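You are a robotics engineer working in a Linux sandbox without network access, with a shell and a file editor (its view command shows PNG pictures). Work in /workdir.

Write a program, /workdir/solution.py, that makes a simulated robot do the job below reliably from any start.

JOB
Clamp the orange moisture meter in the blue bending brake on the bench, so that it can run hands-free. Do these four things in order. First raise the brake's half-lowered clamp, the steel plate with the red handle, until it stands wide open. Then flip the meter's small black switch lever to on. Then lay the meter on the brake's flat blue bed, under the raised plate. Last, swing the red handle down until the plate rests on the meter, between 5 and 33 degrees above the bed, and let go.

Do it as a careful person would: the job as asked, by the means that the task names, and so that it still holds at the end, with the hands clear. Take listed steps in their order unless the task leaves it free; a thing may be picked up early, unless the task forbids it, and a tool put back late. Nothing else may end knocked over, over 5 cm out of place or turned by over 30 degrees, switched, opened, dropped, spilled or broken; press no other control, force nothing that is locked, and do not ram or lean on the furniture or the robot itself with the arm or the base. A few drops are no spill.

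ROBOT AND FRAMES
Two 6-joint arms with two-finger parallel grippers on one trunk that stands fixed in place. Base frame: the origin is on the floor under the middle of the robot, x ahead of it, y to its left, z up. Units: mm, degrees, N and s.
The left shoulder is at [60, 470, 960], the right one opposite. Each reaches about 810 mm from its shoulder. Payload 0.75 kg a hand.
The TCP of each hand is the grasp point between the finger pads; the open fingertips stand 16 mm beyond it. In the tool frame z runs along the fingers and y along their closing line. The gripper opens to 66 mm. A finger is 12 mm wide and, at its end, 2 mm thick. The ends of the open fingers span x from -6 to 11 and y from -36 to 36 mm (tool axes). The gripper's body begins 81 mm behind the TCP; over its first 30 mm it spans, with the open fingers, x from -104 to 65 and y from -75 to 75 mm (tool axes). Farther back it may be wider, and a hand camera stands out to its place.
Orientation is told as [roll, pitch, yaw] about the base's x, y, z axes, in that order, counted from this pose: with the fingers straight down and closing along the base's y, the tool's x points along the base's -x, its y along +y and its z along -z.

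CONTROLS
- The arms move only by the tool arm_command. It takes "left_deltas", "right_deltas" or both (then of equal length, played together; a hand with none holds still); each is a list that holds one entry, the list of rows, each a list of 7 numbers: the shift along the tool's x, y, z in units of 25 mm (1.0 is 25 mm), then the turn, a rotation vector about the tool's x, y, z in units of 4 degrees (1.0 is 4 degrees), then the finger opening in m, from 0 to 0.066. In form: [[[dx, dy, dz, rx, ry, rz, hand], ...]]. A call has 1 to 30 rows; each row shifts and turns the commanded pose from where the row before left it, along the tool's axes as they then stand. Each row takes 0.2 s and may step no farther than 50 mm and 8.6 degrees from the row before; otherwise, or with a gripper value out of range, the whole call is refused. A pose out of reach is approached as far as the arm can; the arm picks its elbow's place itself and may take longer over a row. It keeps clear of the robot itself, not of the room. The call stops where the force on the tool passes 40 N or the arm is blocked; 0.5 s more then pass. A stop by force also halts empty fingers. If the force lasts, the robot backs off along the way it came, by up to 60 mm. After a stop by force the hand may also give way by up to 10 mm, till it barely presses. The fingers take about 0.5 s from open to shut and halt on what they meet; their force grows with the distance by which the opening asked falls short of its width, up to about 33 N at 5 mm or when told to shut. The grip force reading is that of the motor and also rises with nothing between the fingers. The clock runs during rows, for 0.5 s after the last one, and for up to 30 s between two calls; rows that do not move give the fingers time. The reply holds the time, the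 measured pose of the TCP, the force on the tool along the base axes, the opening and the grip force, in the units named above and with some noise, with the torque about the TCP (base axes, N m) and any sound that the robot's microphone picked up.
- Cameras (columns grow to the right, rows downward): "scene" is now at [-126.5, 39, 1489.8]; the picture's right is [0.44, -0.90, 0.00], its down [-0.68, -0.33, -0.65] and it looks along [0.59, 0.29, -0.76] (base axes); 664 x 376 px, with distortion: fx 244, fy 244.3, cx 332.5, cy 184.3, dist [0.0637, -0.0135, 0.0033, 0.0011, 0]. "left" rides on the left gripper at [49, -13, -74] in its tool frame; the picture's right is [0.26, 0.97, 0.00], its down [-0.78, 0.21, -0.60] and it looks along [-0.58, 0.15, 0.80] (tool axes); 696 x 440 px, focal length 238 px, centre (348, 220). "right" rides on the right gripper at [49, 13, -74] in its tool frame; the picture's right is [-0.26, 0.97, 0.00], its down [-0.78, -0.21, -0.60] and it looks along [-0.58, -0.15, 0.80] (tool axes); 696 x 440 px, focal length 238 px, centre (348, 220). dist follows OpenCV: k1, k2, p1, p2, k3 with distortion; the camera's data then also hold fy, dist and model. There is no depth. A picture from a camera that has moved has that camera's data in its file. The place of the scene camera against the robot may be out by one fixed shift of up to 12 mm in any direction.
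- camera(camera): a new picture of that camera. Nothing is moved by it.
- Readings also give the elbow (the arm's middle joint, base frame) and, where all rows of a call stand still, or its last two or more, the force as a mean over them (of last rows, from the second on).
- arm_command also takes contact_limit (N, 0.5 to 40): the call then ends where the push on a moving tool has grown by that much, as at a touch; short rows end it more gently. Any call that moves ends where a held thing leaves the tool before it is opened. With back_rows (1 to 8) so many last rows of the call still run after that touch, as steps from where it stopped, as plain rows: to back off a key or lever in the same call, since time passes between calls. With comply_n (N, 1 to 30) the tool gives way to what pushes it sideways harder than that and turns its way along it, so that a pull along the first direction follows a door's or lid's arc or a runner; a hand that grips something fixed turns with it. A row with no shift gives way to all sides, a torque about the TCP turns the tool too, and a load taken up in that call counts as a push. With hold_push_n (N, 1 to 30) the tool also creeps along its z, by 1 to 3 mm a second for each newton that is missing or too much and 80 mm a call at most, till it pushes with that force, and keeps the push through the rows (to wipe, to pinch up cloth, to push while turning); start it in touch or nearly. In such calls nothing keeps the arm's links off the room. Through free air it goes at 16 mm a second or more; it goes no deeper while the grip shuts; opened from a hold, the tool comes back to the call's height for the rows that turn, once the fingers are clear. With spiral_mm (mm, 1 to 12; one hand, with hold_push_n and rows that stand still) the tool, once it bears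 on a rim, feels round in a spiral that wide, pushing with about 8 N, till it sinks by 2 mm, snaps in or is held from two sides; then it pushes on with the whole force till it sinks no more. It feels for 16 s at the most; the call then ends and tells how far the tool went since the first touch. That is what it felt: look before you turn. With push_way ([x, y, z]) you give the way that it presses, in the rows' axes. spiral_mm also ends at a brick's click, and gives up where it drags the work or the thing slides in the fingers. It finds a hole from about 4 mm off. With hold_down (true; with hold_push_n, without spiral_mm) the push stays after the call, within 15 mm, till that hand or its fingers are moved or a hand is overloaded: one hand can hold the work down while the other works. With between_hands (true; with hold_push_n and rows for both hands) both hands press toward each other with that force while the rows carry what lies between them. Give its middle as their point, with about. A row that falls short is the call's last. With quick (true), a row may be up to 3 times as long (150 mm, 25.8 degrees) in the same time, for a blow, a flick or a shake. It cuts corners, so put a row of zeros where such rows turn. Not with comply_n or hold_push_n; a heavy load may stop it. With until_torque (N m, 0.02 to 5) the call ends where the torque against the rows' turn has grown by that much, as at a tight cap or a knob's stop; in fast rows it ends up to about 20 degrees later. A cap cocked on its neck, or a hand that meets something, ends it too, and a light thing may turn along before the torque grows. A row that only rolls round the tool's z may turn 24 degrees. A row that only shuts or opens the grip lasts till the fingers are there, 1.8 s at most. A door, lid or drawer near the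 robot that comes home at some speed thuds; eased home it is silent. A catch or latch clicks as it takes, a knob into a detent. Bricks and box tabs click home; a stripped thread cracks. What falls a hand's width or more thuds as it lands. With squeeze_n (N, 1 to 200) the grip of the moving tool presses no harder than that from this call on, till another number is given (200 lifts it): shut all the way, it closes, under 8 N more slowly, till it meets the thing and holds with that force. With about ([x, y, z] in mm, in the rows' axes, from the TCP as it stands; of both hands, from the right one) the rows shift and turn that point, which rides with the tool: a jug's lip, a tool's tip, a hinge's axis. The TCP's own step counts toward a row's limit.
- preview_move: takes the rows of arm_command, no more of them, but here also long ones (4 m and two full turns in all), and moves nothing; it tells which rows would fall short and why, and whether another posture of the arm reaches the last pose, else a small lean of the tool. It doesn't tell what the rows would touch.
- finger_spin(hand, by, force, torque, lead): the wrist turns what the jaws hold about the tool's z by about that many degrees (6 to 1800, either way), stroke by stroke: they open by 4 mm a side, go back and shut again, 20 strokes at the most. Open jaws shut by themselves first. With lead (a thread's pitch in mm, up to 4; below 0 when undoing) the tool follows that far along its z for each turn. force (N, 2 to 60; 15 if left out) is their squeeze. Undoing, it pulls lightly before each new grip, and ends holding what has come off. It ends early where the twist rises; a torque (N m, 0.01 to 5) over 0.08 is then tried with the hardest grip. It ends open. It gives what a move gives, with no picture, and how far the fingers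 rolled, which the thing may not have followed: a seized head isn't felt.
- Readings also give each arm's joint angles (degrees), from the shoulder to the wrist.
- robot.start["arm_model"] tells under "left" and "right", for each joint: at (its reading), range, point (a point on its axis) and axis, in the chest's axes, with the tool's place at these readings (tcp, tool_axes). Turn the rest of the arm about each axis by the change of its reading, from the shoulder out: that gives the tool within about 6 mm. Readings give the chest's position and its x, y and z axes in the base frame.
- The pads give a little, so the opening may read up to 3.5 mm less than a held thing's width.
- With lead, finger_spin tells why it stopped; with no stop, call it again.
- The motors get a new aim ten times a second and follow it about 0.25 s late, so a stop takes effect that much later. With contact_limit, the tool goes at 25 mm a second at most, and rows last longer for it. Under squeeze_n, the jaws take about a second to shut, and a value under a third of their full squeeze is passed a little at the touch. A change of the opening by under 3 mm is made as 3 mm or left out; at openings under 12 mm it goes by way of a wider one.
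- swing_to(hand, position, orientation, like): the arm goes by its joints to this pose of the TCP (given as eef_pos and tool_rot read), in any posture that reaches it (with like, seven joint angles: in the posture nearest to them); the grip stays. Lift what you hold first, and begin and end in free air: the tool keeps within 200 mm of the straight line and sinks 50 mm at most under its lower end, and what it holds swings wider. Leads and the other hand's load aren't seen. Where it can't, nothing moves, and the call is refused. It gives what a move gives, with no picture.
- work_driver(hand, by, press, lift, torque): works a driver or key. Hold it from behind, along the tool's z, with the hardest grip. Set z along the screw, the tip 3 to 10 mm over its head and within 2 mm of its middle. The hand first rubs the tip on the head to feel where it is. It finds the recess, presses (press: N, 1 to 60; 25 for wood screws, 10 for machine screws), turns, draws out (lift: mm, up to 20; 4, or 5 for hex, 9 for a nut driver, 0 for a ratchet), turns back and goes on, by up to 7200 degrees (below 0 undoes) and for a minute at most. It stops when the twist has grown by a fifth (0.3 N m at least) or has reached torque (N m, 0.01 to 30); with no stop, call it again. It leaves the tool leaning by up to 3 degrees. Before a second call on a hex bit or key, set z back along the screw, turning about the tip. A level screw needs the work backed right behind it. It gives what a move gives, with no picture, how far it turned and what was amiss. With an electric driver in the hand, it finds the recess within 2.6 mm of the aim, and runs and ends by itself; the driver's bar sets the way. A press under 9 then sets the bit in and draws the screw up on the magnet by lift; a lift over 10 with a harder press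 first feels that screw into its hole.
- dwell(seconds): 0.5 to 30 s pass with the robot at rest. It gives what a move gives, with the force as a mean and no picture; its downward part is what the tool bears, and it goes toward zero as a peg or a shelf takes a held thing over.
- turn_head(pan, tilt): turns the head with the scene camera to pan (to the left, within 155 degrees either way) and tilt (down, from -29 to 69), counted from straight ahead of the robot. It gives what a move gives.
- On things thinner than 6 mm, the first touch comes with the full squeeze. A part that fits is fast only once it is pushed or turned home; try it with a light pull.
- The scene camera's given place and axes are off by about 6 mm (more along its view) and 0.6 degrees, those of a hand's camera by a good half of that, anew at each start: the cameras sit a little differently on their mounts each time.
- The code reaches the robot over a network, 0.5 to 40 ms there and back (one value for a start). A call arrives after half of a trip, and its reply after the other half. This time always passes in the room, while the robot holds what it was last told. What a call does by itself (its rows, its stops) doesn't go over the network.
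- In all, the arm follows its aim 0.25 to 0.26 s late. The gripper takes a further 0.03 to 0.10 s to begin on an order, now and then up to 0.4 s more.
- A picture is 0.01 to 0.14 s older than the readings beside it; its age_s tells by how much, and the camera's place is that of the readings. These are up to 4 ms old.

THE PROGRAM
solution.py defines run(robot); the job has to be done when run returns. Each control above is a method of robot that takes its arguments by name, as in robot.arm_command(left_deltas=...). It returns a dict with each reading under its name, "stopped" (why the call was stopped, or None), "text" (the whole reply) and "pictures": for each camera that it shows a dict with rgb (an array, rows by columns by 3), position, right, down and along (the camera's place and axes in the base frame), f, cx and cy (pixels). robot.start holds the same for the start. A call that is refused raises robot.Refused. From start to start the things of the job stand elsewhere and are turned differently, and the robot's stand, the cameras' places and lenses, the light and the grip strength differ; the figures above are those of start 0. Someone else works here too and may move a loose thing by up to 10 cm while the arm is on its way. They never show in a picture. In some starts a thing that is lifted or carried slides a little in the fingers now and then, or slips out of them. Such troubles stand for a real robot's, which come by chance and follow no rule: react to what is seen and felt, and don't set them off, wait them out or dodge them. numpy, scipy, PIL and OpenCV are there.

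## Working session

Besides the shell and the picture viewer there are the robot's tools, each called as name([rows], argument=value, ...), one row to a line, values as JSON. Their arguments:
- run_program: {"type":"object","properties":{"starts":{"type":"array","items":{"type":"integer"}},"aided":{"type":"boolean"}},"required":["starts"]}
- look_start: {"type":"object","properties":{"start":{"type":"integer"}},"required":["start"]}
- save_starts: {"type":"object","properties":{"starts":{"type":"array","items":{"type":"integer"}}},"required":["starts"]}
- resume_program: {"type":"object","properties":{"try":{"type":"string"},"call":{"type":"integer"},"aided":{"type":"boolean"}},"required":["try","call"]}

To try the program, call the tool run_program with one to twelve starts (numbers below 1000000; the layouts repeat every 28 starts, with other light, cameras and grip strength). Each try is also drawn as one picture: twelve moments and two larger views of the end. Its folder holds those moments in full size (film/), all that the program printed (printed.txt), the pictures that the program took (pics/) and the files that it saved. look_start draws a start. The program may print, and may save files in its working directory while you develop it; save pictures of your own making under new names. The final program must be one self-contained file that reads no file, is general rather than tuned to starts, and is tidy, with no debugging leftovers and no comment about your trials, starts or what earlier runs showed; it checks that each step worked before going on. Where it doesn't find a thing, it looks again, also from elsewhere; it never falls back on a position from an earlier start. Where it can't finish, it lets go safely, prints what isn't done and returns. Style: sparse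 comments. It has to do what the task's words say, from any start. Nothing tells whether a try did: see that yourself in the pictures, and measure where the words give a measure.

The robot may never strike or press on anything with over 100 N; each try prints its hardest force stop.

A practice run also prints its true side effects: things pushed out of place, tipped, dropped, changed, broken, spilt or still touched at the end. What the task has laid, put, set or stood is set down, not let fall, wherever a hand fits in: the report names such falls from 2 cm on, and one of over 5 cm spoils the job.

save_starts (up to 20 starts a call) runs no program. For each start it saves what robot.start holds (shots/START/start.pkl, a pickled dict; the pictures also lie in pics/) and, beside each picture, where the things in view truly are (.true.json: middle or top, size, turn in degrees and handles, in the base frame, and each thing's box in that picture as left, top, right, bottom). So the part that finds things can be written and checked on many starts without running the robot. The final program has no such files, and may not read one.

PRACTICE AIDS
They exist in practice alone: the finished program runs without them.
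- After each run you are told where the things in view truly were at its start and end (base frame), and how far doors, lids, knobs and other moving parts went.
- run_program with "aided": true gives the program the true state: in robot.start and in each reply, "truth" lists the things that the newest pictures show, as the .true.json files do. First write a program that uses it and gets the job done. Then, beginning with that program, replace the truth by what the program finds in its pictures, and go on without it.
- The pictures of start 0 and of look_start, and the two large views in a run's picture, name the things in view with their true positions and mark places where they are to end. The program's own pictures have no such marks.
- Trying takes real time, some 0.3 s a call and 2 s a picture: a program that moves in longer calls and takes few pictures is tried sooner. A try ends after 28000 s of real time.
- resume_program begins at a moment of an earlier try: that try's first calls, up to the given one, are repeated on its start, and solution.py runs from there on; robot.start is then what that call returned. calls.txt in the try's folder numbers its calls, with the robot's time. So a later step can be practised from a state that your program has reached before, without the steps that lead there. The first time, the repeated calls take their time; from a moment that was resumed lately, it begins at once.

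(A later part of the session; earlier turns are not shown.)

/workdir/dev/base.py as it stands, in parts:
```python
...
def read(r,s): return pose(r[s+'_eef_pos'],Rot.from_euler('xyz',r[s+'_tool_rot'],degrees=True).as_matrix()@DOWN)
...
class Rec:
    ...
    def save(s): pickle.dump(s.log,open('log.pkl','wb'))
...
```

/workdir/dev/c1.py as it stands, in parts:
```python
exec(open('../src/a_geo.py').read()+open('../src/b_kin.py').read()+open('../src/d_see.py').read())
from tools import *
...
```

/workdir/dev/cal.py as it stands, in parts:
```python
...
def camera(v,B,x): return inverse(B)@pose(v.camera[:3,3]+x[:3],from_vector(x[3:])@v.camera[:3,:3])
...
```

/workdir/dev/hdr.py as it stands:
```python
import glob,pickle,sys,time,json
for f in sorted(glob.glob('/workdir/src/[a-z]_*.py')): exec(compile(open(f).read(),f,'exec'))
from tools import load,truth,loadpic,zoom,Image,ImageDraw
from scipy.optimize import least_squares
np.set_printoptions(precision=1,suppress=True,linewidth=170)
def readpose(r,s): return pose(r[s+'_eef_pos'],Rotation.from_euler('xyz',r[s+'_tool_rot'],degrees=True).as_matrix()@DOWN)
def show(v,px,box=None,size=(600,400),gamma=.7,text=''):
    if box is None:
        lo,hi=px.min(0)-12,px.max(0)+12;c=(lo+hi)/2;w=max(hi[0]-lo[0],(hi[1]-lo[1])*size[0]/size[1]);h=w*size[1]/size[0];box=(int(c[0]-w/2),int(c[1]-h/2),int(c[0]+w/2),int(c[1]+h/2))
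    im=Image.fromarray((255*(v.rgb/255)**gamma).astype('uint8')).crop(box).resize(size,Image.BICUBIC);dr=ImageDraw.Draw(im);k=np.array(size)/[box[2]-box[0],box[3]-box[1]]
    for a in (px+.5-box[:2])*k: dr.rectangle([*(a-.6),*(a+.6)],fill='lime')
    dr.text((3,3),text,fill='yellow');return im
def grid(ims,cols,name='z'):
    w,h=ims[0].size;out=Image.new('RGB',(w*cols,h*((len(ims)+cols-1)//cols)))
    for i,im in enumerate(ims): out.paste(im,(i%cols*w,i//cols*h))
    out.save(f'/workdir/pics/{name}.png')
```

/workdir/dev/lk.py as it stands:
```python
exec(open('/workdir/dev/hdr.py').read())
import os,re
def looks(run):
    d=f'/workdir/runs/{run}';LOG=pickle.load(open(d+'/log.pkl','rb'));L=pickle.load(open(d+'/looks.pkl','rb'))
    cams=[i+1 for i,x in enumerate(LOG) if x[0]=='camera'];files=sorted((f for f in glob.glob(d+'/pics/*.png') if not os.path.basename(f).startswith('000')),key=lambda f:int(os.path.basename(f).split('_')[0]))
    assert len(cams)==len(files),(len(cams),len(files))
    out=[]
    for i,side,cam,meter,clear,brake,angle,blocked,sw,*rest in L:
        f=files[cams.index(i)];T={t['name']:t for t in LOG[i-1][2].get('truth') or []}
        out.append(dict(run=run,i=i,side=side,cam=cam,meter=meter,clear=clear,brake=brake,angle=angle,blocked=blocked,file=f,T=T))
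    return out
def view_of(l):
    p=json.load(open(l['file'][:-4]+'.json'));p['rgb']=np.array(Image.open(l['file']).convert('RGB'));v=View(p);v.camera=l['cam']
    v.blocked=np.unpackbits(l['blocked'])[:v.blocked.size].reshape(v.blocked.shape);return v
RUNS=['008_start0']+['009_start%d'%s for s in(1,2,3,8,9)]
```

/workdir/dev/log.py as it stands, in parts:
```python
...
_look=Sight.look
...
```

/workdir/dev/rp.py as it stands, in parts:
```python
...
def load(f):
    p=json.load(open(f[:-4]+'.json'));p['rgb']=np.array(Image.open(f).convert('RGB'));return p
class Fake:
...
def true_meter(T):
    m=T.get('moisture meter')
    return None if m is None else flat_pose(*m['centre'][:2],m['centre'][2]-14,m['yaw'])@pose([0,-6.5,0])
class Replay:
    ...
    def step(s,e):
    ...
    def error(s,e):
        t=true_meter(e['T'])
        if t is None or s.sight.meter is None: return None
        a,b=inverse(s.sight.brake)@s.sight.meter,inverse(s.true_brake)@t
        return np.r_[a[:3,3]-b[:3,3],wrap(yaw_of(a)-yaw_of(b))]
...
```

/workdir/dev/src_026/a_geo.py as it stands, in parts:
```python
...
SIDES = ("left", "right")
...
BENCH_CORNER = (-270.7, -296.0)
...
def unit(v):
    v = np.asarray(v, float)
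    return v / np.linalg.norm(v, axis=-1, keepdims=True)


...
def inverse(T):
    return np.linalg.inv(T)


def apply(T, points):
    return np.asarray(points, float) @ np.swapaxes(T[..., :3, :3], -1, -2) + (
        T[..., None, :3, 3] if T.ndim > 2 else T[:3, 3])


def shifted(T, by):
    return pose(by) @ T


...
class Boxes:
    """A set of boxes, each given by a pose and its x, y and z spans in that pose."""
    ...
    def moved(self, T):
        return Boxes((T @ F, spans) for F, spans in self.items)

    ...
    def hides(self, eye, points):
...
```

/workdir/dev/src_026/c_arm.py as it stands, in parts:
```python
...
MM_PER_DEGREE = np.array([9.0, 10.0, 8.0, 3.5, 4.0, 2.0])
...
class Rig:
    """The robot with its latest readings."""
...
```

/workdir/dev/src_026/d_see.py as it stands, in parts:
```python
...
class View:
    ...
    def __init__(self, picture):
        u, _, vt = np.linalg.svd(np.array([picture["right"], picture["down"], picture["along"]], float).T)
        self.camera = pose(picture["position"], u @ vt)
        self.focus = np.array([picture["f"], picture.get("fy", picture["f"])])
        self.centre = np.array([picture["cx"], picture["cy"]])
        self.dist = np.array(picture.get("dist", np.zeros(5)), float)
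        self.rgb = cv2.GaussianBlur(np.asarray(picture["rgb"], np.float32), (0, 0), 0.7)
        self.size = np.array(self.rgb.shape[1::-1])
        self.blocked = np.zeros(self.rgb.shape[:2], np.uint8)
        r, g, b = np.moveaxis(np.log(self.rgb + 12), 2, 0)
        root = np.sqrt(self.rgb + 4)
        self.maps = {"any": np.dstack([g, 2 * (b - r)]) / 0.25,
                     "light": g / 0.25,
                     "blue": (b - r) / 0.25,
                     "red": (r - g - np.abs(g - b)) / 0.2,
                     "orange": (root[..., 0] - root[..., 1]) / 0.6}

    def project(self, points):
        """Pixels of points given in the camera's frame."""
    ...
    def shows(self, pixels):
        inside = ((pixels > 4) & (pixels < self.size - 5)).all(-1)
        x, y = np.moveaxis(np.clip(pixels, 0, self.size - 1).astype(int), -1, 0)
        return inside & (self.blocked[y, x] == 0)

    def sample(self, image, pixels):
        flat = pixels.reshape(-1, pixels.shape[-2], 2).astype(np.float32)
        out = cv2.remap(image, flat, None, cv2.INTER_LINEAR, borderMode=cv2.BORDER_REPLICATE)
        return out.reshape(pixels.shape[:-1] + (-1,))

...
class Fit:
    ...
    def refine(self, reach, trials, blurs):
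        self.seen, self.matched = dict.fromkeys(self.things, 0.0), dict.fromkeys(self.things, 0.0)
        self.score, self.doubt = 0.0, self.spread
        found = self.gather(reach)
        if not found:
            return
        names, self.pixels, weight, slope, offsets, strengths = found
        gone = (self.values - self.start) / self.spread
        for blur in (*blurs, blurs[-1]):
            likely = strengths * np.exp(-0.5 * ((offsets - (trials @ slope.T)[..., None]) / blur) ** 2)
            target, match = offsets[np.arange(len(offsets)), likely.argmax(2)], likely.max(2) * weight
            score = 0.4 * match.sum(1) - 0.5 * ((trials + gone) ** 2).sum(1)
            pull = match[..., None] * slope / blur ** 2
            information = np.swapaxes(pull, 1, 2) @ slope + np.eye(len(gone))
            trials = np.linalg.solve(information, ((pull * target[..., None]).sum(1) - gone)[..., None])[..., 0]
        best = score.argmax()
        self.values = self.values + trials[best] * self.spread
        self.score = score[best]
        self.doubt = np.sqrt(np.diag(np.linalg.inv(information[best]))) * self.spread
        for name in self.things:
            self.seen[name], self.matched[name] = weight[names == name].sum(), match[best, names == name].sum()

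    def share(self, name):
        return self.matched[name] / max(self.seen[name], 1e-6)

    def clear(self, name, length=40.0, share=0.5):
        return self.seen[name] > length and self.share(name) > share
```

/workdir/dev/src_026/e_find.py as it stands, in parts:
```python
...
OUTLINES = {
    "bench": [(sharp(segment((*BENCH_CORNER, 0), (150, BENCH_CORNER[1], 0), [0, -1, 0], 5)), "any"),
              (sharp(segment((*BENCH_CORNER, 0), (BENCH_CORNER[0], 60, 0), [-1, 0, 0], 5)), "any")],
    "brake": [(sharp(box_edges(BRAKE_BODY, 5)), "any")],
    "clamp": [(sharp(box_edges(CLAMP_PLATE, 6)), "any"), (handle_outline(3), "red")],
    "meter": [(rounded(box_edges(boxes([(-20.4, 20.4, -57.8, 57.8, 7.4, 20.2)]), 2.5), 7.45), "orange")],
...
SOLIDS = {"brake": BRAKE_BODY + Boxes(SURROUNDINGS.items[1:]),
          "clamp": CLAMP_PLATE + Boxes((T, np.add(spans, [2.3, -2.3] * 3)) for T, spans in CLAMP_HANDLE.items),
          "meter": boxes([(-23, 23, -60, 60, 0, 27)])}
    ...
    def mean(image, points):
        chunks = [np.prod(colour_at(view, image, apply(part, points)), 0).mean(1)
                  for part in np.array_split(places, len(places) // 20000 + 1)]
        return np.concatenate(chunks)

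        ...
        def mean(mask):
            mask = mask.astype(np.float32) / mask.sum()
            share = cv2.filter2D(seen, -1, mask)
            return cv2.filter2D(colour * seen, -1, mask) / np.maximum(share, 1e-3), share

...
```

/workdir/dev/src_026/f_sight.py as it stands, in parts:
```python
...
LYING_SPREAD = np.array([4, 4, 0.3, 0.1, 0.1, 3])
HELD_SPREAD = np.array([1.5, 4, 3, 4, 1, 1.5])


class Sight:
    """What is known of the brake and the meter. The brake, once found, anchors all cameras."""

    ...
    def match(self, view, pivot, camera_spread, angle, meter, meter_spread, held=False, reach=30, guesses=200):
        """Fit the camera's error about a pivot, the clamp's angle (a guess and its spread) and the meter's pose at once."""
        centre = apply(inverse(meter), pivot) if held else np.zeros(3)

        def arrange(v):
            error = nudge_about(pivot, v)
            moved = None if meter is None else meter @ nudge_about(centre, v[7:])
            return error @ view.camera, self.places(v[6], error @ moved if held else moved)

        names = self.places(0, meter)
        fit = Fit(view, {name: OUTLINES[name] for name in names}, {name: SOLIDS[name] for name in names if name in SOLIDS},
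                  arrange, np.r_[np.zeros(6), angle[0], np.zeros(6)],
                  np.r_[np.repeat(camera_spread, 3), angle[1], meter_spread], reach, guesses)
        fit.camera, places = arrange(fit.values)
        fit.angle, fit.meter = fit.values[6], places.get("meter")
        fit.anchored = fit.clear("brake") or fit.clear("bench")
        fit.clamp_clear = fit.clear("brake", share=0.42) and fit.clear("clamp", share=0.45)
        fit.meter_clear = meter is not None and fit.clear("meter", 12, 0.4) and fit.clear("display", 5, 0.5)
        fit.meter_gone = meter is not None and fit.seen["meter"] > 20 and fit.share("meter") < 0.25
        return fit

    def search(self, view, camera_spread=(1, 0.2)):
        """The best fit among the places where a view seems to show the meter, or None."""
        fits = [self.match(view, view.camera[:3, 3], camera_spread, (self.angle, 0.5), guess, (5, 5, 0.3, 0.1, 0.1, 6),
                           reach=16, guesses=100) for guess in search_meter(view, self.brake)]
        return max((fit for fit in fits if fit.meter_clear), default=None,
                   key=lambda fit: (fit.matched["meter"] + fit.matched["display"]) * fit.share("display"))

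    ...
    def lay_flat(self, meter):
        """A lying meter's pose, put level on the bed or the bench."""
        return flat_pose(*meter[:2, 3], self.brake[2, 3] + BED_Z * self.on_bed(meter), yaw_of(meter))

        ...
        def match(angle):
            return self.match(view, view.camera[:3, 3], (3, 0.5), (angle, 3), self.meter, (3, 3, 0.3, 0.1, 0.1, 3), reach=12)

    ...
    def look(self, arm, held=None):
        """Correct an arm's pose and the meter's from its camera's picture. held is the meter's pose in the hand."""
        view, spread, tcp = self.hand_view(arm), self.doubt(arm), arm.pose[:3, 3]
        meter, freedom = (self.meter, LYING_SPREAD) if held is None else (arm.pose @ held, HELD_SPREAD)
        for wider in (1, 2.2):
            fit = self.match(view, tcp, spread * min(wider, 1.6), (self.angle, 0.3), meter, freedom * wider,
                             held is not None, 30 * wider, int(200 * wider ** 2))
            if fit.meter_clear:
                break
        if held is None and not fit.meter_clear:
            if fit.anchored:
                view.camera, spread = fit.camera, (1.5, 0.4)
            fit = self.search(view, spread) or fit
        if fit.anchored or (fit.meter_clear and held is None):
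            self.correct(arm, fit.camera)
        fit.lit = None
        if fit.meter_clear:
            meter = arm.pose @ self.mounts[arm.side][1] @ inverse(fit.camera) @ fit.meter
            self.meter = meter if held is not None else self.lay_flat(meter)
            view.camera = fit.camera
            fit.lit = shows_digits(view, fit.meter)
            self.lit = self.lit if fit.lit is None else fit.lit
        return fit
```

```bash
cd /workdir && cat > dev/w1.py <<'E'
exec(open('/workdir/dev/lk.py').read())
RUNS=[os.path.basename(r) for p in('011','017','018','021','026') for r in sorted(glob.glob(f'/workdir/runs/{p}_*')) if not r.endswith('121')]
out=[];ims=[]
rng=np.random.default_rng(1)
for run in RUNS:
    L=[l for l in looks(run) if l['clear'] and l['meter'][2,3]<900 and l['side']=='right']
    if not L: continue
    for l in (L[0],L[len(L)//2]):
        v=view_of(l);T=inverse(v.camera)@l['brake'];row=[]
        solid=Boxes(SOLIDS['meter'].moved(l['meter']).items+SOLIDS['brake'].moved(l['brake']).items)
        for o,_ in OUTLINES['bench']:
            p,s,n=np.moveaxis(o(None),1,0);px=v.project(apply(T,p));ok=v.shows(px)&(apply(T,p)[:,2]>25)&~solid.hides(v.camera[:3,3],apply(l['brake'],p))
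            if ok.sum()<4: row.append('');continue
            nn=unit(v.project(apply(T,p+n))-px)[ok];px=px[ok]
            c=np.log(v.sample(v.rgb,px[:,None]+np.array([-5,5])[:,None]*nn[:,None])+12)
            w=np.median(c[...,0]-c[...,2],0);g=np.median(c[...,1],0)
            row.append('warm %.2f %.2f light %.2f %.2f'%(*w,*g))
        print(run[:3],run[9:].ljust(4),'front',row[0].ljust(34),'side',row[1])
E
cd dev && python3 w1.py | awk 'NR%2==1 || NR<20'
```

```text
011 32   front warm 0.29 0.40 light 5.38 4.51     side warm 0.37 0.06 light 5.17 5.31
011 32   front warm 0.34 0.07 light 5.01 5.22     side warm 0.37 0.06 light 5.13 5.07
011 33   front warm 0.25 0.25 light 5.07 4.01     side warm 0.30 0.01 light 5.22 5.23
011 33   front warm 0.32 0.02 light 4.99 5.15     side warm 0.69 0.02 light 4.95 5.15
011 38   front warm 0.42 0.21 light 5.20 4.83     side warm 0.46 0.23 light 4.92 4.62
011 38   front                                    side warm 0.49 0.20 light 4.90 5.17
011 39   front warm 0.19 0.13 light 5.13 3.55     side warm 0.28 -0.06 light 4.32 4.86
011 39   front warm 0.23 0.02 light 4.97 4.38     side warm 0.24 -0.05 light 4.95 4.66
011 40   front warm 0.19 0.42 light 5.18 4.04     side warm 0.25 -0.06 light 5.02 5.15
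011 40   front warm 0.24 0.13 light 4.95 4.29     side warm 0.23 -0.08 light 4.66 4.23
011 42   front warm 0.33 0.08 light 5.27 4.97     side warm 0.39 0.06 light 5.16 5.31
011 42   front                                    side warm 0.40 0.07 light 5.08 5.28
017 17   front warm 0.31 0.05 light 5.24 4.91     side warm 0.35 0.03 light 5.12 5.24
017 17   front warm 0.32 0.04 light 4.89 5.04     side warm 0.32 0.11 light 4.53 3.51
017 19   front warm 0.30 0.06 light 5.18 4.98     side warm 0.33 0.03 light 4.72 4.27
017 19   front warm 0.31 0.05 light 5.05 5.00     side warm 0.36 0.04 light 4.54 4.86
017 20   front warm 0.28 0.06 light 5.18 4.79     side 
017 20   front warm 0.31 0.28 light 4.98 4.23     side warm 0.28 0.00 light 4.84 4.31
017 21   front warm 0.32 0.19 light 5.16 4.49     side warm 0.38 0.06 light 5.01 5.19
017 23   front warm 0.36 0.12 light 5.03 4.69     side warm 0.33 0.04 light 5.26 5.26
017 25   front warm 0.32 0.05 light 5.17 4.96     side warm 0.34 0.04 light 4.98 5.14
017 27   front warm 0.22 0.17 light 5.29 4.40     side warm 0.24 0.13 light 5.24 3.63
017 42   front warm 0.33 0.08 light 5.24 5.02     side warm 0.38 0.06 light 5.18 5.24
018 101  front warm 0.36 0.11 light 5.19 4.86     side warm 0.40 0.07 light 5.03 5.23
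018 102  front warm 0.26 0.26 light 5.24 4.28     side warm 0.32 0.01 light 5.12 5.15
018 103  front warm 0.24 0.35 light 5.20 4.33     side warm 0.25 0.01 light 4.89 5.11
018 104  front warm 0.25 0.04 light 5.30 4.85     side 
018 105  front warm 0.19 0.21 light 5.31 4.29     side warm 0.27 -0.02 light 5.16 5.30
018 106  front warm 0.24 0.04 light 5.19 4.69     side warm 0.29 -0.01 light 4.95 5.09
018 107  front warm 0.32 0.16 light 5.10 4.44     side warm 0.32 0.00 light 5.18 5.21
021 108  front warm 0.15 0.01 light 5.36 5.21     side 
021 109  front warm 0.28 0.04 light 5.22 4.93     side warm 0.33 0.03 light 5.08 5.27
021 110  front warm 0.27 0.08 light 5.33 4.77     side warm 0.33 0.06 light 5.01 5.11
021 111  front warm 0.26 0.14 light 5.32 4.70     side warm 0.28 0.21 light 5.25 3.72
021 112  front warm 0.22 0.13 light 5.35 4.61     side 
021 113  front warm 0.23 0.20 light 5.11 4.07     side warm 0.30 -0.00 light 5.01 5.18
021 114  front warm 0.39 0.18 light 5.09 4.64     side warm 0.44 0.15 light 4.96 5.16
021 115  front warm 0.36 0.28 light 4.67 3.68     side warm 0.46 0.16 light 4.36 4.50
021 116  front warm 0.24 0.08 light 5.17 4.62     side warm 0.31 -0.00 light 4.93 5.14
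021 117  front warm 0.36 0.26 light 5.05 4.22     side warm 0.08 0.06 light 5.07 3.62
021 118  front warm 0.26 0.08 light 5.24 4.81     side warm 0.28 0.08 light 5.21 4.44
021 119  front warm 0.28 0.15 light 5.21 4.93     side 
026 120  front warm 0.31 0.35 light 4.73 4.29     side warm 0.32 0.03 light 4.87 5.25
026 122  front warm 0.17 0.03 light 5.32 4.92     side warm 0.20 0.12 light 5.30 4.22
026 123  front warm 0.20 0.34 light 5.32 3.84     side warm 0.26 -0.03 light 4.80 5.11
026 124  front warm 0.30 0.16 light 5.18 4.46     side warm 0.36 0.05 light 4.98 5.12
026 125  front warm 0.27 0.43 light 5.35 4.46     side warm 0.32 -0.05 light 4.91 4.91
026 126  front warm 0.29 -0.01 light 5.15 5.03    side warm 0.30 -0.01 light 5.16 5.29
026 153  front warm 0.22 0.47 light 5.49 4.57     side warm 0.35 0.02 light 5.26 5.10/workdir/src/a_geo.py:40: RuntimeWarning: invalid value encountered in divide
  return v / np.linalg.norm(v, axis=-1, keepdims=True)
```

```bash
cd /workdir && cat > dev/rp3.py <<'E'
exec(open('/workdir/dev/rp.py').read())
rows=[r for r in pickle.load(open(sys.argv[1],'rb')) if r['kind']=='LOOK' and r['clear'] and not r['run'].endswith('121')]
for held in (False,True):
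  print('held',held,sum(r['held']==held for r in rows))
  for n in('bench','brake'):
    for lo,hi in((0,5),(5,15),(15,40),(40,100),(100,9999)):
        s=np.array([r['matched'][n]/max(r['seen'][n],1e-6) for r in rows if r['held']==held and lo<=r['seen'][n]<hi])
        if len(s): print(' ',n,lo,hi,len(s),(np.percentile(s,[0,1,5,15,50,90])*100).round().astype(int))
  tot=np.array([r['seen']['bench']+r['seen']['brake'] for r in rows if r['held']==held]);print(' seen',np.percentile(tot,[0,1,5,15,50]))
  e=np.array([r['err'] for r in rows if r['held']==held and r['err'] is not None]);print(' err rms',np.sqrt((e**2).mean(0)),'p99',np.percentile(np.abs(e),99,axis=0),'max',np.abs(e).max(0))
E
python3 dev/rp3.py dev/rp_base.pkl
```

```text
held False 587
  bench 15 40 7 [77 77 77 77 82 92]
  bench 40 100 385 [48 59 67 72 83 92]
  bench 100 9999 195 [57 61 68 74 84 91]
  brake 0 5 14 [0 0 0 0 0 0]
  brake 5 15 4 [47 48 51 58 72 76]
  brake 15 40 20 [45 46 48 51 60 74]
  brake 40 100 49 [50 50 52 54 61 69]
  brake 100 9999 500 [47 50 53 57 64 76]
 seen [ 45.   74.1 132.6 185.1 287.1]
 err rms [0.8 1.  0.1 0.3] p99 [1.7 3.8 0.  0.9] max [6.1 9.5 1.  1.3]
held True 828
  bench 0 5 7 [ 0  0  0  0  0 57]
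  bench 5 15 23 [14 17 32 43 58 78]
  bench 15 40 149 [13 26 40 52 72 89]
  bench 40 100 631 [40 51 60 69 80 91]
  bench 100 9999 18 [63 64 68 70 77 85]
  brake 0 5 45 [0 0 0 0 0 0]
  brake 5 15 4 [ 3  4  6 12 41 60]
  brake 15 40 27 [33 33 37 53 67 79]
  brake 40 100 198 [42 43 49 53 61 72]
  brake 100 9999 554 [44 52 56 60 68 79]
 seen [ 31.5  43.5  73.5 121.8 190.5]
 err rms [1.  1.3 1.5 0.4] p99 [3.1 3.8 4.4 1.1] max [6.9 5.9 7.2 1.7]
```

```bash
cd /workdir && cat > dev/rp4.py <<'E'
exec(open('/workdir/dev/rp.py').read())
from multiprocessing import Pool
def work(run):
    R=Replay(run);out=[];armed=False
    for k,e in enumerate(R.ev):
        if e['kind'] in('take','tow'): armed=True
        if armed and e['kind']=='LOOK':
            armed=False;s=R.sight;seg=[]
            for x in R.ev[k:]:
                if x['kind'] in('let_go','SURVEY','find_meter','stroke','carry','flip') or x.get('side',e['side'])!=e['side']: break
                if x['kind']=='LOOK': seg.append(x)
            out.append(dict(run=run,seg=seg,sight={n:copy.deepcopy(v) for n,v in vars(s).items() if n!='rig'},arms={n:(a.shift,a.twist) for n,a in R.rig.arms.items()},true_brake=R.true_brake))
        R.step(e)
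    return out
if __name__=='__main__':
    with Pool(2) as p: rows=sum(p.map(work,RUNS,1),[])
    pickle.dump(rows,open('/workdir/dev/segs.pkl','wb'));print(len(rows))
E
cat > dev/rp5.py <<'E'
"""Segments with the remembered meter displaced, as if it had been moved on the arm's way."""
exec(open('/workdir/dev/rp.py').read())
from multiprocessing import Pool
SEGS=[s for s in pickle.load(open('/workdir/dev/segs.pkl','rb')) if s['sight']['meter'][2,3]<900 and true_meter(s['seg'][0]['T']) is not None]
def work(job):
    k,n=job;S=SEGS[k];rng=np.random.default_rng(k*100+n);R=Replay.__new__(Replay);R.rig=Rig(Fake());R.sight=Sight(R.rig);R.rig.picture=lambda c:load(R.file);R.held=None
    vars(R.sight).update(copy.deepcopy(S['sight']));R.true_brake=S['true_brake']
    for side,a in R.rig.arms.items(): a.shift,a.twist=S['arms'][side]
    e=S['seg'][0];move=np.zeros(3)
    if n:
        a=rng.uniform(0,2*np.pi);move=rng.uniform(22,50)*np.array([np.cos(a),np.sin(a),0])
        R.sight.meter=shifted(R.sight.lay_flat(R.sight.brake@inverse(R.true_brake)@true_meter(e['T'])),move+[*rng.normal(size=2)*1.2,0])
    out=[];t=time.process_time()
    for e in S['seg'][:int(os.environ.get('DEPTH',1))]:
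        fit=R.step(e);out.append((R.error(e),fit.meter_clear,fit.anchored,getattr(fit,'astray',None),e['held'],' '.join('%s %d/%.2f'%(m[:2],fit.seen[m],fit.share(m)) for m in ('bench','brake'))))
    return dict(k=k,n=n,run=S['run'],i=S['seg'][0]['i'],move=move,out=out,t=(time.process_time()-t)/len(out))
if __name__=='__main__':
    jobs=[(k,n) for k in range(len(SEGS)) for n in eval(sys.argv[2])]
    with Pool(2) as p: rows=p.map(work,jobs,2)
    pickle.dump(rows,open(sys.argv[1],'wb'))
    for moved in(False,True):
        g=[r for r in rows if (r['n']>0)==moved]
        if not g: continue
        e=np.array([np.hypot(*r['out'][0][0][:2]) for r in g]);c=np.array([r['out'][0][1] for r in g])
        print('moved',moved,len(g),'unseen',(~c).sum(),'err>5',(c&(e>5)).sum(),'>10',(c&(e>10)).sum(),'>20',(c&(e>20)).sum(),'t %.2f'%np.mean([r['t'] for r in g]))
    for r in rows:
        if r['out'][0][1] and np.hypot(*r['out'][0][0][:2])>8: print(r['k'],r['n'],r['run'],r['i'],r['move'][:2],r['out'][0][0],*r['out'][0][2:],'| last',r['out'][-1][0])
E
SRC=/workdir/dev/src_026 python3 dev/rp4.py 2>&1 | tail -3; SRC=/workdir/dev/src_026 python3 dev/rp5.py dev/b0.pkl 'range(4)' 2>&1 | tail -60 > dev/b0.txt; cat dev/b0.txt
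```

```text
169
Still running in the background as job /tmp/bash_jobs.1000/b51f4be657f0 (pid 8525).
```

```bash
cd /workdir && cat dev/b0.txt | cut -c1-170 | head -64; python3 - <<'E'
import pickle,numpy as np
rows=pickle.load(open('/workdir/dev/b0.pkl','rb'))
for moved in(False,True):
    g=[r for r in rows if (r['n']>0)==moved]
    e=np.array([np.hypot(*r['out'][0][0][:2]) for r in g]);c=np.array([r['out'][0][1] for r in g])
    print('moved',moved,len(g),'unseen',(~c).sum(),'err>5',(c&(e>5)).sum(),'>10',(c&(e>10)).sum(),'>20',(c&(e>20)).sum(),'t %.2f'%np.mean([r['t'] for r in g]))
E
```

```text
moved False 169 unseen 3 err>5 3 >10 1 >20 1 t 0.32
moved True 507 unseen 10 err>5 40 >10 31 >20 24 t 1.63
3 3 011_start32 78 [ 7.5 32.8] [-1.5 43.8  0.   0.7] True None False be 112/0.88 br 218/0.55 | last [-1.5 43.8  0.   0.7]
6 3 011_start33 26 [10.4 30.9] [5.6 6.1 0.  2.4] True None False be 96/0.75 br 85/0.54 | last [5.6 6.1 0.  2.4]
20 3 011_start42 29 [-12.9  44.8] [ 4.4 43.4  0.   0.5] True None False be 99/0.90 br 138/0.61 | last [ 4.4 43.4  0.   0.5]
22 1 011_start42 70 [ -2.6 -25.8] [ -0.1 -22.    0.   -0.1] True None False be 76/0.93 br 197/0.52 | last [ -0.1 -22.    0.   -0.1]
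31 1 011_start42 362 [-18.5 -22.9] [-8.9 -0.7  0.  -1. ] True None False be 66/0.74 br 0/0.00 | last [-8.9 -0.7  0.  -1. ]
31 2 011_start42 362 [ 19.2 -38.9] [29.3 -0.5  0.  -0.7] True None False be 93/0.65 br 0/0.00 | last [29.3 -0.5  0.  -0.7]
31 3 011_start42 362 [ 0.6 41.2] [-12.1  -0.7   0.   -1. ] True None False be 67/0.76 br 0/0.00 | last [-12.1  -0.7   0.   -1. ]
46 3 012_start18 111 [-14.   30.6] [-0.2 43.2  0.   0.2] True None False be 104/0.84 br 197/0.57 | last [-0.2 43.2  0.   0.2]
48 1 012_start21 48 [  4.7 -25.3] [ -0.  -23.4   0.    0.5] True None False be 78/0.87 br 168/0.28 | last [ -0.  -23.4   0.    0.5]
51 1 012_start21 135 [-4.8 49.1] [-0.4 44.2  0.   0.1] True None False be 112/0.77 br 362/0.72 | last [-0.4 44.2  0.   0.1]
56 0 017_start17 27 [0. 0.] [ 0.2 -9.5  0.   0.3] True None False be 90/0.89 br 233/0.64 | last [ 0.2 -9.5  0.   0.3]
56 1 017_start17 27 [34.7  9.5] [ 0.  -9.3  0.   0.3] True None False be 90/0.88 br 233/0.63 | last [ 0.  -9.3  0.   0.3]
56 2 017_start17 27 [-45.2  -9.9] [-41.8  -9.8   0.    0.3] True None False be 63/0.53 br 164/0.51 | last [-41.8  -9.8   0.    0.3]
56 3 017_start17 27 [ 19.1 -33.1] [ 0.2 -9.5  0.   0.3] True None False be 90/0.88 br 233/0.63 | last [ 0.2 -9.5  0.   0.3]
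76 3 017_start23 27 [ 15.8 -33. ] [34.2 -0.2  0.   0.2] True None False be 93/0.89 br 65/0.19 | last [34.2 -0.2  0.   0.2]
80 1 017_start25 50 [-32.7 -12.4] [-19.4   0.8   0.   -0.3] True None False be 84/0.65 br 146/0.60 | last [-19.4   0.8   0.   -0.3]
80 2 017_start25 50 [41.7  0.3] [25.2  0.1  0.  -0.2] True None False be 103/0.82 br 145/0.60 | last [25.2  0.1  0.  -0.2]
97 2 021_start109 53 [37.8 -8.5] [21.1  0.1  0.   0.2] True None False be 102/0.79 br 90/0.58 | last [21.1  0.1  0.   0.2]
97 3 021_start109 53 [45.2 -4. ] [23.   0.2  0.   0.3] True None False be 105/0.80 br 102/0.47 | last [23.   0.2  0.   0.3]
99 3 021_start109 113 [-44.5  -4.6] [-18.4  -1.2   0.    0.1] False None False be 107/0.31 br 351/0.40 | last [-18.4  -1.2   0.    0.1]
100 1 021_start110 28 [ -8.7 -38.7] [  0.7 -35.7   0.    0.1] True None False be 72/0.92 br 346/0.36 | last [  0.7 -35.7   0.    0.1]
100 2 021_start110 28 [-19.2 -21.8] [ -0.  -16.1   0.   -0.1] True None False be 68/0.91 br 279/0.44 | last [ -0.  -16.1   0.   -0.1]
116 1 021_start114 117 [45.3 -6.7] [19.8  0.4  0.   0. ] True None False be 113/0.87 br 164/0.31 | last [19.8  0.4  0.   0. ]
117 1 021_start115 28 [-5.2 23.8] [-0.3 21.5  0.   0. ] False None False be 77/0.37 br 2/0.00 | last [-0.3 21.5  0.   0. ]
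117 3 021_start115 28 [-24.9 -33.9] [-0.3 16.9  0.   0.1] False None False be 75/0.38 br 0/0.00 | last [-0.3 16.9  0.   0.1]
121 2 021_start116 50 [-32.5  22.8] [-26.7   1.9   0.   -1.3] True None False be 77/0.74 br 0/0.00 | last [-26.7   1.9   0.   -1.3]
123 1 021_start116 75 [ 0.6 36.5] [-0.8 45.3  0.   0.7] True None False be 102/0.83 br 148/0.69 | last [-0.8 45.3  0.   0.7]
131 1 021_start118 54 [-34.5 -30.7] [-48.5   0.3   0.   -0.1] True None False be 92/0.62 br 239/0.24 | last [-48.5   0.3   0.   -0.1]
131 3 021_start118 54 [23.9  5. ] [28.2 -0.1  0.  -0. ] True None False be 123/0.85 br 228/0.45 | last [28.2 -0.1  0.  -0. ]
132 1 021_start118 92 [  3.3 -45. ] [ 31.  -32.8   0.   -0.4] True None False be 100/0.74 br 183/0.66 | last [ 31.  -32.8   0.   -0.4]
141 0 026_start121 27 [0. 0.] [27.4  1.2  0.  -0.3] False None False be 113/0.48 br 16/0.17 | last [27.4  1.2  0.  -0.3]
141 2 026_start121 27 [ 40.5 -26.5] [52.9  1.1  0.  -0.1] True None False be 119/0.90 br 24/0.19 | last [52.9  1.1  0.  -0.1]
141 3 026_start121 27 [-19.   38.7] [ 5.  46.2  0.   0.2] True None False be 110/0.88 br 5/0.12 | last [ 5.  46.2  0.   0.2]
148 1 026_start123 87 [-1.4 30.6] [-8.1 30.   0.   0.3] True None False be 106/0.87 br 172/0.42 | last [-8.1 30.   0.   0.3]
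148 2 026_start123 87 [27.1 -6.4] [22.5  0.4  0.   0.1] True None False be 112/0.87 br 175/0.42 | last [22.5  0.4  0.   0.1]
157 1 026_start125 117 [27.6  5.1] [14.5 -0.1  0.  -0.3] False None False be 89/0.32 br 126/0.40 | last [14.5 -0.1  0.  -0.3]
161 1 026_start126 89 [-28.3  24.9] [-0.4 25.4  0.   0. ] True None False be 49/0.95 br 124/0.84 | last [-0.4 25.4  0.   0. ]
moved False 169 unseen 3 err>5 3 >10 1 >20 1 t 0.32
moved True 507 unseen 10 err>5 40 >10 31 >20 24 t 1.63
```

```bash
cd /workdir && sed -i "s/for n in('bench','brake'):/for n in('meter','display'):/" dev/rp3.py && python3 dev/rp3.py dev/rp_base.pkl; sed -i "s/for m in ('bench','brake'))))/for m in ('bench','brake','meter','display'))))/" dev/rp5.py; cat > dev/rp6.py <<'E'
exec(open('/workdir/dev/rp5.py').read().split("if __name__")[0])
from PIL import ImageDraw
ims=[];_look=Sight.look
def look(s,*a):
    f=_look(s,*a);im=Image.fromarray((255*(f.view.rgb/255)**.8).astype('uint8'));d=ImageDraw.Draw(im)
    for p in f.pixels+.5: d.rectangle([*(p-.4),*(p+.4)],fill='lime')
    ims.append(im);return f
Sight.look=look
for j in eval(sys.argv[1]):
    r=work(j);print(j,r['move'],*[o for o in r['out']],sep='  ')
W=Image.new('RGB',(696*2,440*((len(ims)+1)//2)))
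for i,im in enumerate(ims): W.paste(im,(i%2*696,i//2*440))
W.save('/workdir/pics/z.png')
E
python3 dev/rp6.py '[(3,3),(51,1),(161,1),(56,0),(80,1),(132,1)]'
```

```text
held False 587
  meter 40 100 122 [42 43 51 57 70 77]
  meter 100 9999 465 [47 53 64 69 77 84]
  display 15 40 68 [58 64 75 81 86 91]
  display 40 100 510 [69 72 78 84 90 94]
  display 100 9999 9 [83 84 84 85 92 94]
 seen [ 45.   74.1 132.6 185.1 287.1]
 err rms [0.8 1.  0.1 0.3] p99 [1.7 3.8 0.  0.9] max [6.1 9.5 1.  1.3]
held True 828
  meter 40 100 87 [48 48 51 55 67 71]
  meter 100 9999 741 [41 43 49 57 67 85]
  display 40 100 536 [61 63 66 73 82 89]
  display 100 9999 292 [69 69 72 75 84 90]
 seen [ 31.5  43.5  73.5 121.8 190.5]
 err rms [1.  1.3 1.5 0.4] p99 [3.1 3.8 4.4 1.1] max [6.9 5.9 7.2 1.7]
(3, 3)  [ 7.5 32.8  0. ]  (array([-1.5, 43.8,  0. ,  0.7]), np.True_, np.True_, None, False, 'be 112/0.88 br 218/0.55 me 82/0.58 di 16/0.58')
(51, 1)  [-4.8 49.1  0. ]  (array([-0.4, 44.2,  0. ,  0.1]), np.True_, np.True_, None, False, 'be 112/0.77 br 362/0.72 me 90/0.55 di 22/0.56')
(161, 1)  [-28.3  24.9   0. ]  (array([-0.4, 25.4,  0. ,  0. ]), np.True_, np.True_, None, False, 'be 49/0.95 br 124/0.84 me 125/0.77 di 52/0.84')
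(56, 0)  [0. 0. 0.]  (array([ 0.2, -9.5,  0. ,  0.3]), np.True_, np.True_, None, False, 'be 90/0.89 br 233/0.64 me 90/0.71 di 32/0.89')
(80, 1)  [-32.7 -12.4   0. ]  (array([-19.4,   0.8,   0. ,  -0.3]), np.True_, np.True_, None, False, 'be 84/0.65 br 146/0.60 me 99/0.74 di 64/0.93')
(132, 1)  [  3.3 -45.    0. ]  (array([ 31. , -32.8,   0. ,  -0.4]), np.True_, np.True_, None, False, 'be 100/0.74 br 183/0.66 me 87/0.61 di 16/0.60')
```

View /workdir/pics/z.png

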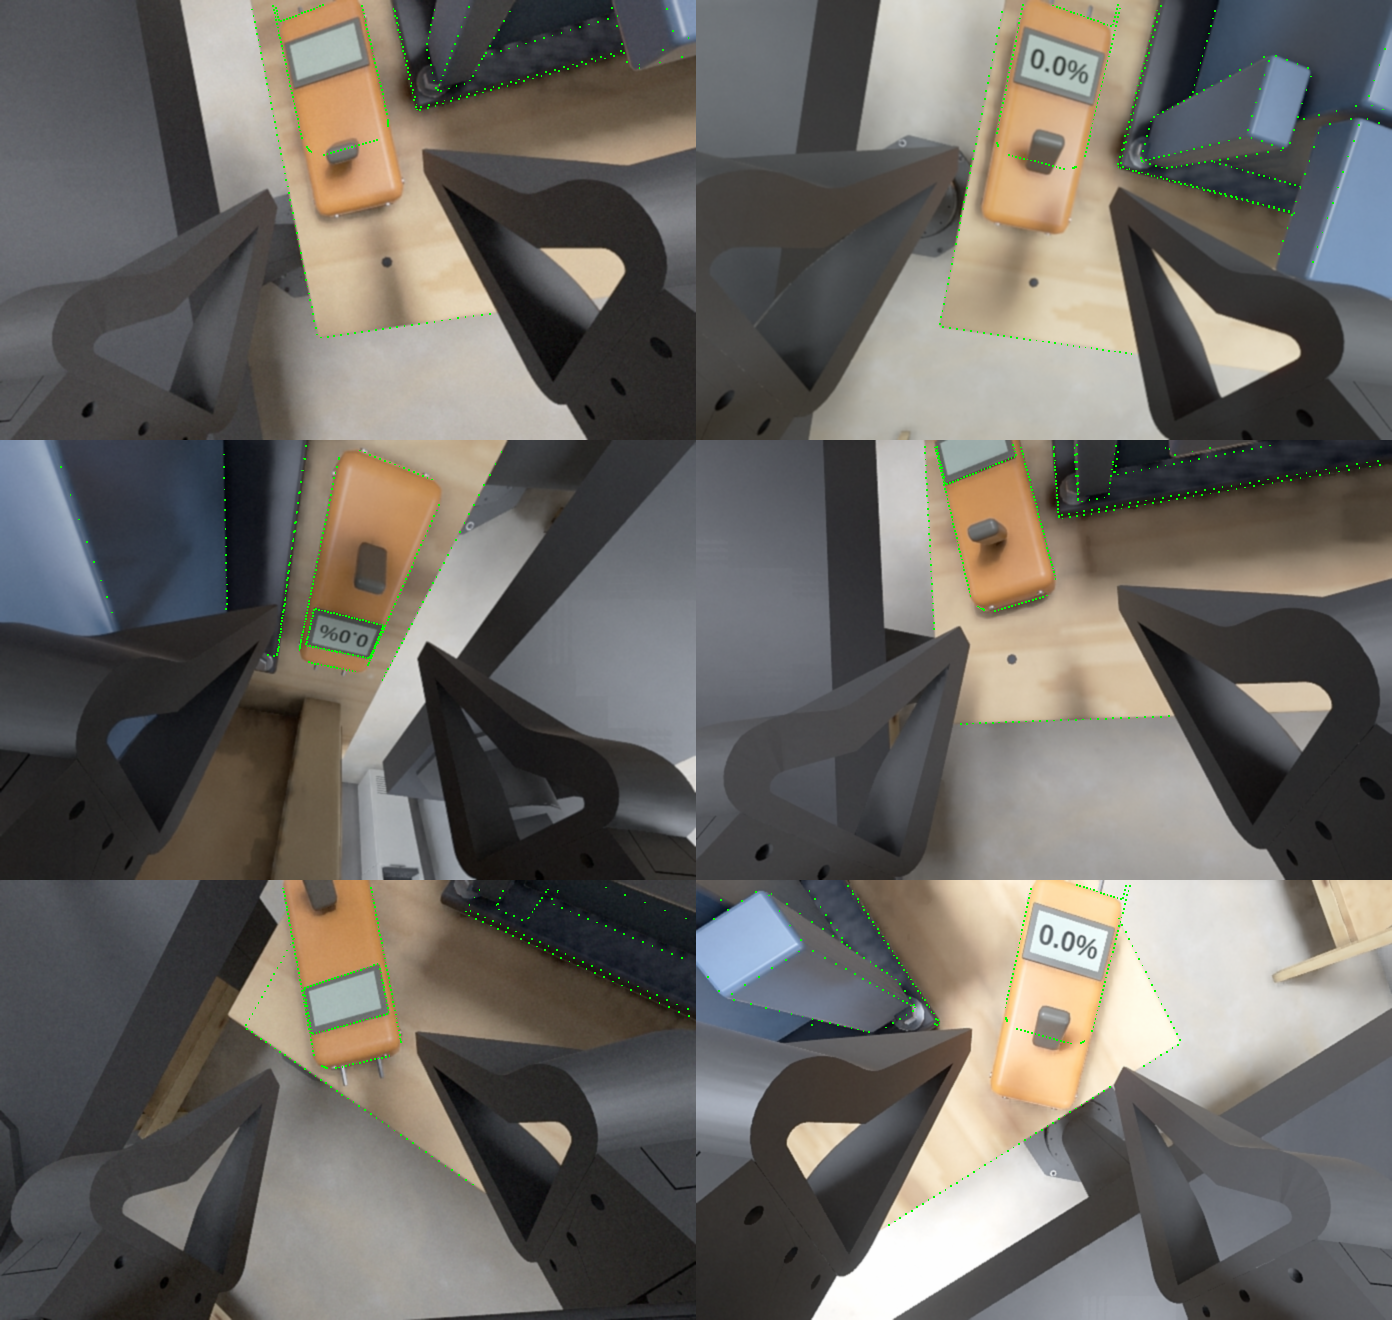

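```bash
cd /workdir && cat > dev/rp7.py <<'E'
exec(open('/workdir/dev/rp.py').read())
rows=[r for r in pickle.load(open('dev/rp_base.pkl','rb')) if not r['run'].endswith('121') and r['anchored']]
first=[];later=collections.defaultdict(list)
for run,g in itertools.groupby(rows,lambda r:r['run']):
    past={s:[] for s in SIDES}
    for r in g:
        own,oth=past[r['side']],past[SIDES[r['side']=='left']]
        if not own and oth: first.append(np.r_[r['shift'],r['shift']-oth[-1]['shift'],r['shift']-np.mean([o['shift'] for o in oth],0),r['twist']])
        if own:
            t=np.linalg.norm((r['q']-own[-1]['q'])*MM_PER_DEGREE)
            later[int(np.digitize(t,[30,100,200,400,800]))].append(np.r_[r['shift']-own[-1]['shift'],r['shift']-np.mean([o['shift'] for o in own],0),r['twist']-own[-1]['twist']])
        own.append(r)
f=np.array(first);print('first',len(f),np.sqrt((f**2).mean(0)),'\n max',np.abs(f).max(0))
for k in sorted(later): f=np.array(later[k]);print(k,len(f),np.sqrt((f**2).mean(0)),'max',np.abs(f).max(0))
E
python3 dev/rp7.py
```

```text
first 38 [8.2 7.9 5.3 6.4 7.  4.7 6.5 6.7 5.  1.5 1.6 1.9] 
 max [23.4 14.4 13.3 14.1 14.   9.7 13.3 15.8 11.2  5.3  3.7  4.4]
0 287 [0.6 0.5 0.9 1.7 1.8 2.2 0.2 0.2 0.1] max [5.  3.8 7.8 6.6 7.9 8.  1.1 1.3 0.8]
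1 668 [1.2 1.2 1.2 2.1 2.1 2.4 0.6 0.5 0.3] max [ 6.5  5.9  7.4 10.2 10.3  9.7  3.1  2.4  1.5]
2 377 [1.6 1.8 1.7 1.9 2.3 2.3 0.7 0.6 0.5] max [7.2 7.2 8.6 8.  6.9 8.6 2.3 3.  2.1]
3 107 [3.1 2.5 2.4 2.4 3.3 3.5 1.4 0.8 0.8] max [ 9.3 10.  10.2  9.5 13.  10.3  4.6  3.2  3.9]
4 121 [4.  4.8 5.2 3.7 4.4 4.5 1.8 1.7 1.7] max [11.4 14.9 17.  10.2 13.8 13.6  6.1  5.1  5.7]
5 1 [3.9 1.6 1.2 4.4 6.9 5.3 1.2 0.4 1. ] max [3.9 1.6 1.2 4.4 6.9 5.3 1.2 0.4 1. ]
```

```bash
cd /workdir && python3 - <<'E'
import re
p='src/d_see.py';s=open(p).read()
s=s.replace('''                     "blue": (b - r) / 0.25,
''','''                     "blue": (b - r) / 0.25,
                     "warm": (r - b) / 0.15,
''')
s=s.replace('''        self.score, self.doubt = 0.0, self.spread
''','''        self.score = self.surprise = 0.0
''')
s=s.replace('''        names, self.pixels, weight''','''        names, self.pixels, weight''')
s=s.replace('''        self.doubt = np.sqrt(np.diag(np.linalg.inv(information[best]))) * self.spread
''','''        self.surprise = 0.5 * ((trials[best] + gone) ** 2).sum()
''')
open(p,'w').write(s)
p='src/e_find.py';s=open(p).read()
s=s.replace('''(BENCH_CORNER[0], 60, 0), [-1, 0, 0], 5)), "any")''','''(BENCH_CORNER[0], 60, 0), [-1, 0, 0], 5)), "warm")''')
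open(p,'w').write(s)
p='src/f_sight.py';s=open(p).read()
s=s.replace('''        fit.anchored = fit.clear("brake") or fit.clear("bench")
''','''        fit.astray = any(fit.seen[name] > 40 and fit.share(name) < 0.36 for name in ("bench", "brake"))
        fit.anchored = (fit.clear("brake") or fit.clear("bench")) and not fit.astray
        fit.sound = fit.surprise < 4 and all(fit.seen[name] < 8 or fit.share(name) > SOUND[name] for name in names)
''')
s=s.replace('''HELD_SPREAD = np.array([1.5, 4, 3, 4, 1, 1.5])
''','''HELD_SPREAD = np.array([1.5, 4, 3, 4, 1, 1.5])
# The share of each outline that a right fit finds in a picture, and what it costs a fit to assume that the meter was moved.
SOUND = {"bench": 0.66, "brake": 0.52, "clamp": 0.0, "meter": 0.52, "display": 0.7}
MOVED_COST = 4.0
''')
old=s[s.index('        for wider in (1, 2.2):'):s.index('        if fit.anchored or (fit.meter_clear and held is None):')]
new='''        angle = (self.angle, 0.3)
        fit = self.match(view, tcp, spread, angle, meter, freedom, held is not None)
        if not (fit.sound and fit.meter_clear):
            if held is None:
                around = self.match(view, tcp, spread + (2, 0.4), angle, None, freedom, reach=36, guesses=400)
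                view.camera = around.camera
                other, cost = self.search(view, spread / 2), around.surprise + MOVED_COST
            else:
                other, cost = self.match(view, tcp, spread + (8, 1), angle, meter, 2.2 * freedom, True, 66, 1000), MOVED_COST
            if other and (other.meter_clear, other.score - cost) > (fit.meter_clear, fit.score):
                fit = other
'''
s=s.replace(old,new)
open(p,'w').write(s)
E
grep -n "doubt" src/*.py dev/log.py; python3 dev/rp6.py '[(3,3),(51,1),(161,1),(141,0),(80,1),(132,1)]'
```

```text
src/f_sight.py:139:    def doubt(self, arm):
src/f_sight.py:151:        view, spread, tcp = self.hand_view(arm), self.doubt(arm), arm.pose[:3, 3]
src/f_sight.py:166:        view, spread, tcp = self.hand_view(arm), self.doubt(arm), arm.pose[:3, 3]
(3, 3)  [ 7.5 32.8  0. ]  (array([-1. , -0.3,  0. ,  0.6]), np.True_, True, False, False, 'be 112/0.76 br 218/0.54 me 116/0.78 di 63/0.94')
(51, 1)  [-4.8 49.1  0. ]  (array([-0.4, -0.2,  0. ,  0.1]), np.True_, True, False, False, 'be 112/0.61 br 362/0.72 me 128/0.81 di 69/0.88')
(161, 1)  [-28.3  24.9   0. ]  (array([-0.3,  3.3,  0. , -0. ]), np.True_, True, False, False, 'be 53/0.77 br 133/0.86 me 125/0.76 di 52/0.83')
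(141, 0)  [0. 0. 0.]  (array([-1.1,  1.2,  0. , -0.2]), np.True_, True, False, False, 'be 112/0.80 br 2/0.11 me 118/0.78 di 60/0.91')
(80, 1)  [-32.7 -12.4   0. ]  (array([ 0.5, -0. ,  0. , -0.2]), np.True_, True, False, False, 'be 96/0.80 br 148/0.67 me 100/0.73 di 64/0.92')
(132, 1)  [  3.3 -45.    0. ]  (array([-0.1, -1.2,  0. , -0.1]), np.True_, True, False, False, 'be 103/0.59 br 183/0.65 me 123/0.84 di 69/0.89')
```

```bash
cd /workdir && rm -rf dev/va dev/vb && cp -r src dev/va && cp -r src dev/vb && sed -i 's/5)), "warm")/5)), "any")/' dev/vb/e_find.py && for v in va vb; do SRC=/workdir/dev/$v python3 dev/rp5.py dev/b_$v.pkl 'range(4)' > dev/b_$v.txt 2>&1; done; cat dev/b_va.txt dev/b_vb.txt | cut -c1-190
```

```text
Still running in the background as job /tmp/bash_jobs.1000/6497a4404de7 (pid 8886).
```

```bash
cd /workdir; cat dev/b_va.txt | cut -c1-190; for i in $(seq 50); do [ -f /tmp/bash_jobs.1000/6497a4404de7/rc ] && break; sleep 10; done; echo ---; cat dev/b_vb.txt | cut -c1-190
```

```text
moved False 169 unseen 3 err>5 2 >10 0 >20 0 t 1.00
moved True 507 unseen 9 err>5 15 >10 3 >20 3 t 2.23
56 0 017_start17 27 [0. 0.] [ 0.1 -9.4  0.   0.4] True False False be 88/0.84 br 228/0.64 me 91/0.68 di 32/0.90 | last [ 0.1 -9.4  0.   0.4]
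56 1 017_start17 27 [34.7  9.5] [ 0.1 -9.4  0.   0.4] True False False be 88/0.84 br 228/0.64 me 91/0.68 di 32/0.90 | last [ 0.1 -9.4  0.   0.4]
56 2 017_start17 27 [-45.2  -9.9] [ 0.1 -9.4  0.   0.4] True False False be 88/0.84 br 228/0.64 me 91/0.68 di 32/0.90 | last [ 0.1 -9.4  0.   0.4]
56 3 017_start17 27 [ 19.1 -33.1] [ 0.1 -9.4  0.   0.4] True False False be 88/0.84 br 228/0.64 me 91/0.68 di 32/0.90 | last [ 0.1 -9.4  0.   0.4]
97 1 021_start109 53 [ 32.  -35.9] [21.6  0.1  0.   0.2] True False False be 102/0.71 br 90/0.55 me 101/0.68 di 71/0.89 | last [21.6  0.1  0.   0.2]
97 2 021_start109 53 [37.8 -8.5] [21.6  0.1  0.   0.2] True False False be 102/0.71 br 90/0.55 me 101/0.68 di 71/0.89 | last [21.6  0.1  0.   0.2]
97 3 021_start109 53 [45.2 -4. ] [21.6  0.1  0.   0.2] True False False be 102/0.71 br 90/0.55 me 101/0.68 di 71/0.89 | last [21.6  0.1  0.   0.2]
---
moved False 169 unseen 3 err>5 2 >10 0 >20 0 t 0.54
moved True 507 unseen 12 err>5 6 >10 0 >20 0 t 2.16
56 0 017_start17 27 [0. 0.] [ 0.  -9.2  0.   0.3] True False False be 90/0.89 br 233/0.63 me 90/0.70 di 32/0.90 | last [ 0.  -9.2  0.   0.3]
56 1 017_start17 27 [34.7  9.5] [ 0.  -9.2  0.   0.3] True False False be 90/0.89 br 233/0.63 me 90/0.70 di 32/0.90 | last [ 0.  -9.2  0.   0.3]
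56 2 017_start17 27 [-45.2  -9.9] [ 0.  -9.2  0.   0.3] True False False be 90/0.89 br 233/0.63 me 90/0.70 di 32/0.90 | last [ 0.  -9.2  0.   0.3]
56 3 017_start17 27 [ 19.1 -33.1] [ 0.  -9.2  0.   0.3] True False False be 90/0.89 br 233/0.63 me 90/0.70 di 32/0.90 | last [ 0.  -9.2  0.   0.3]
```

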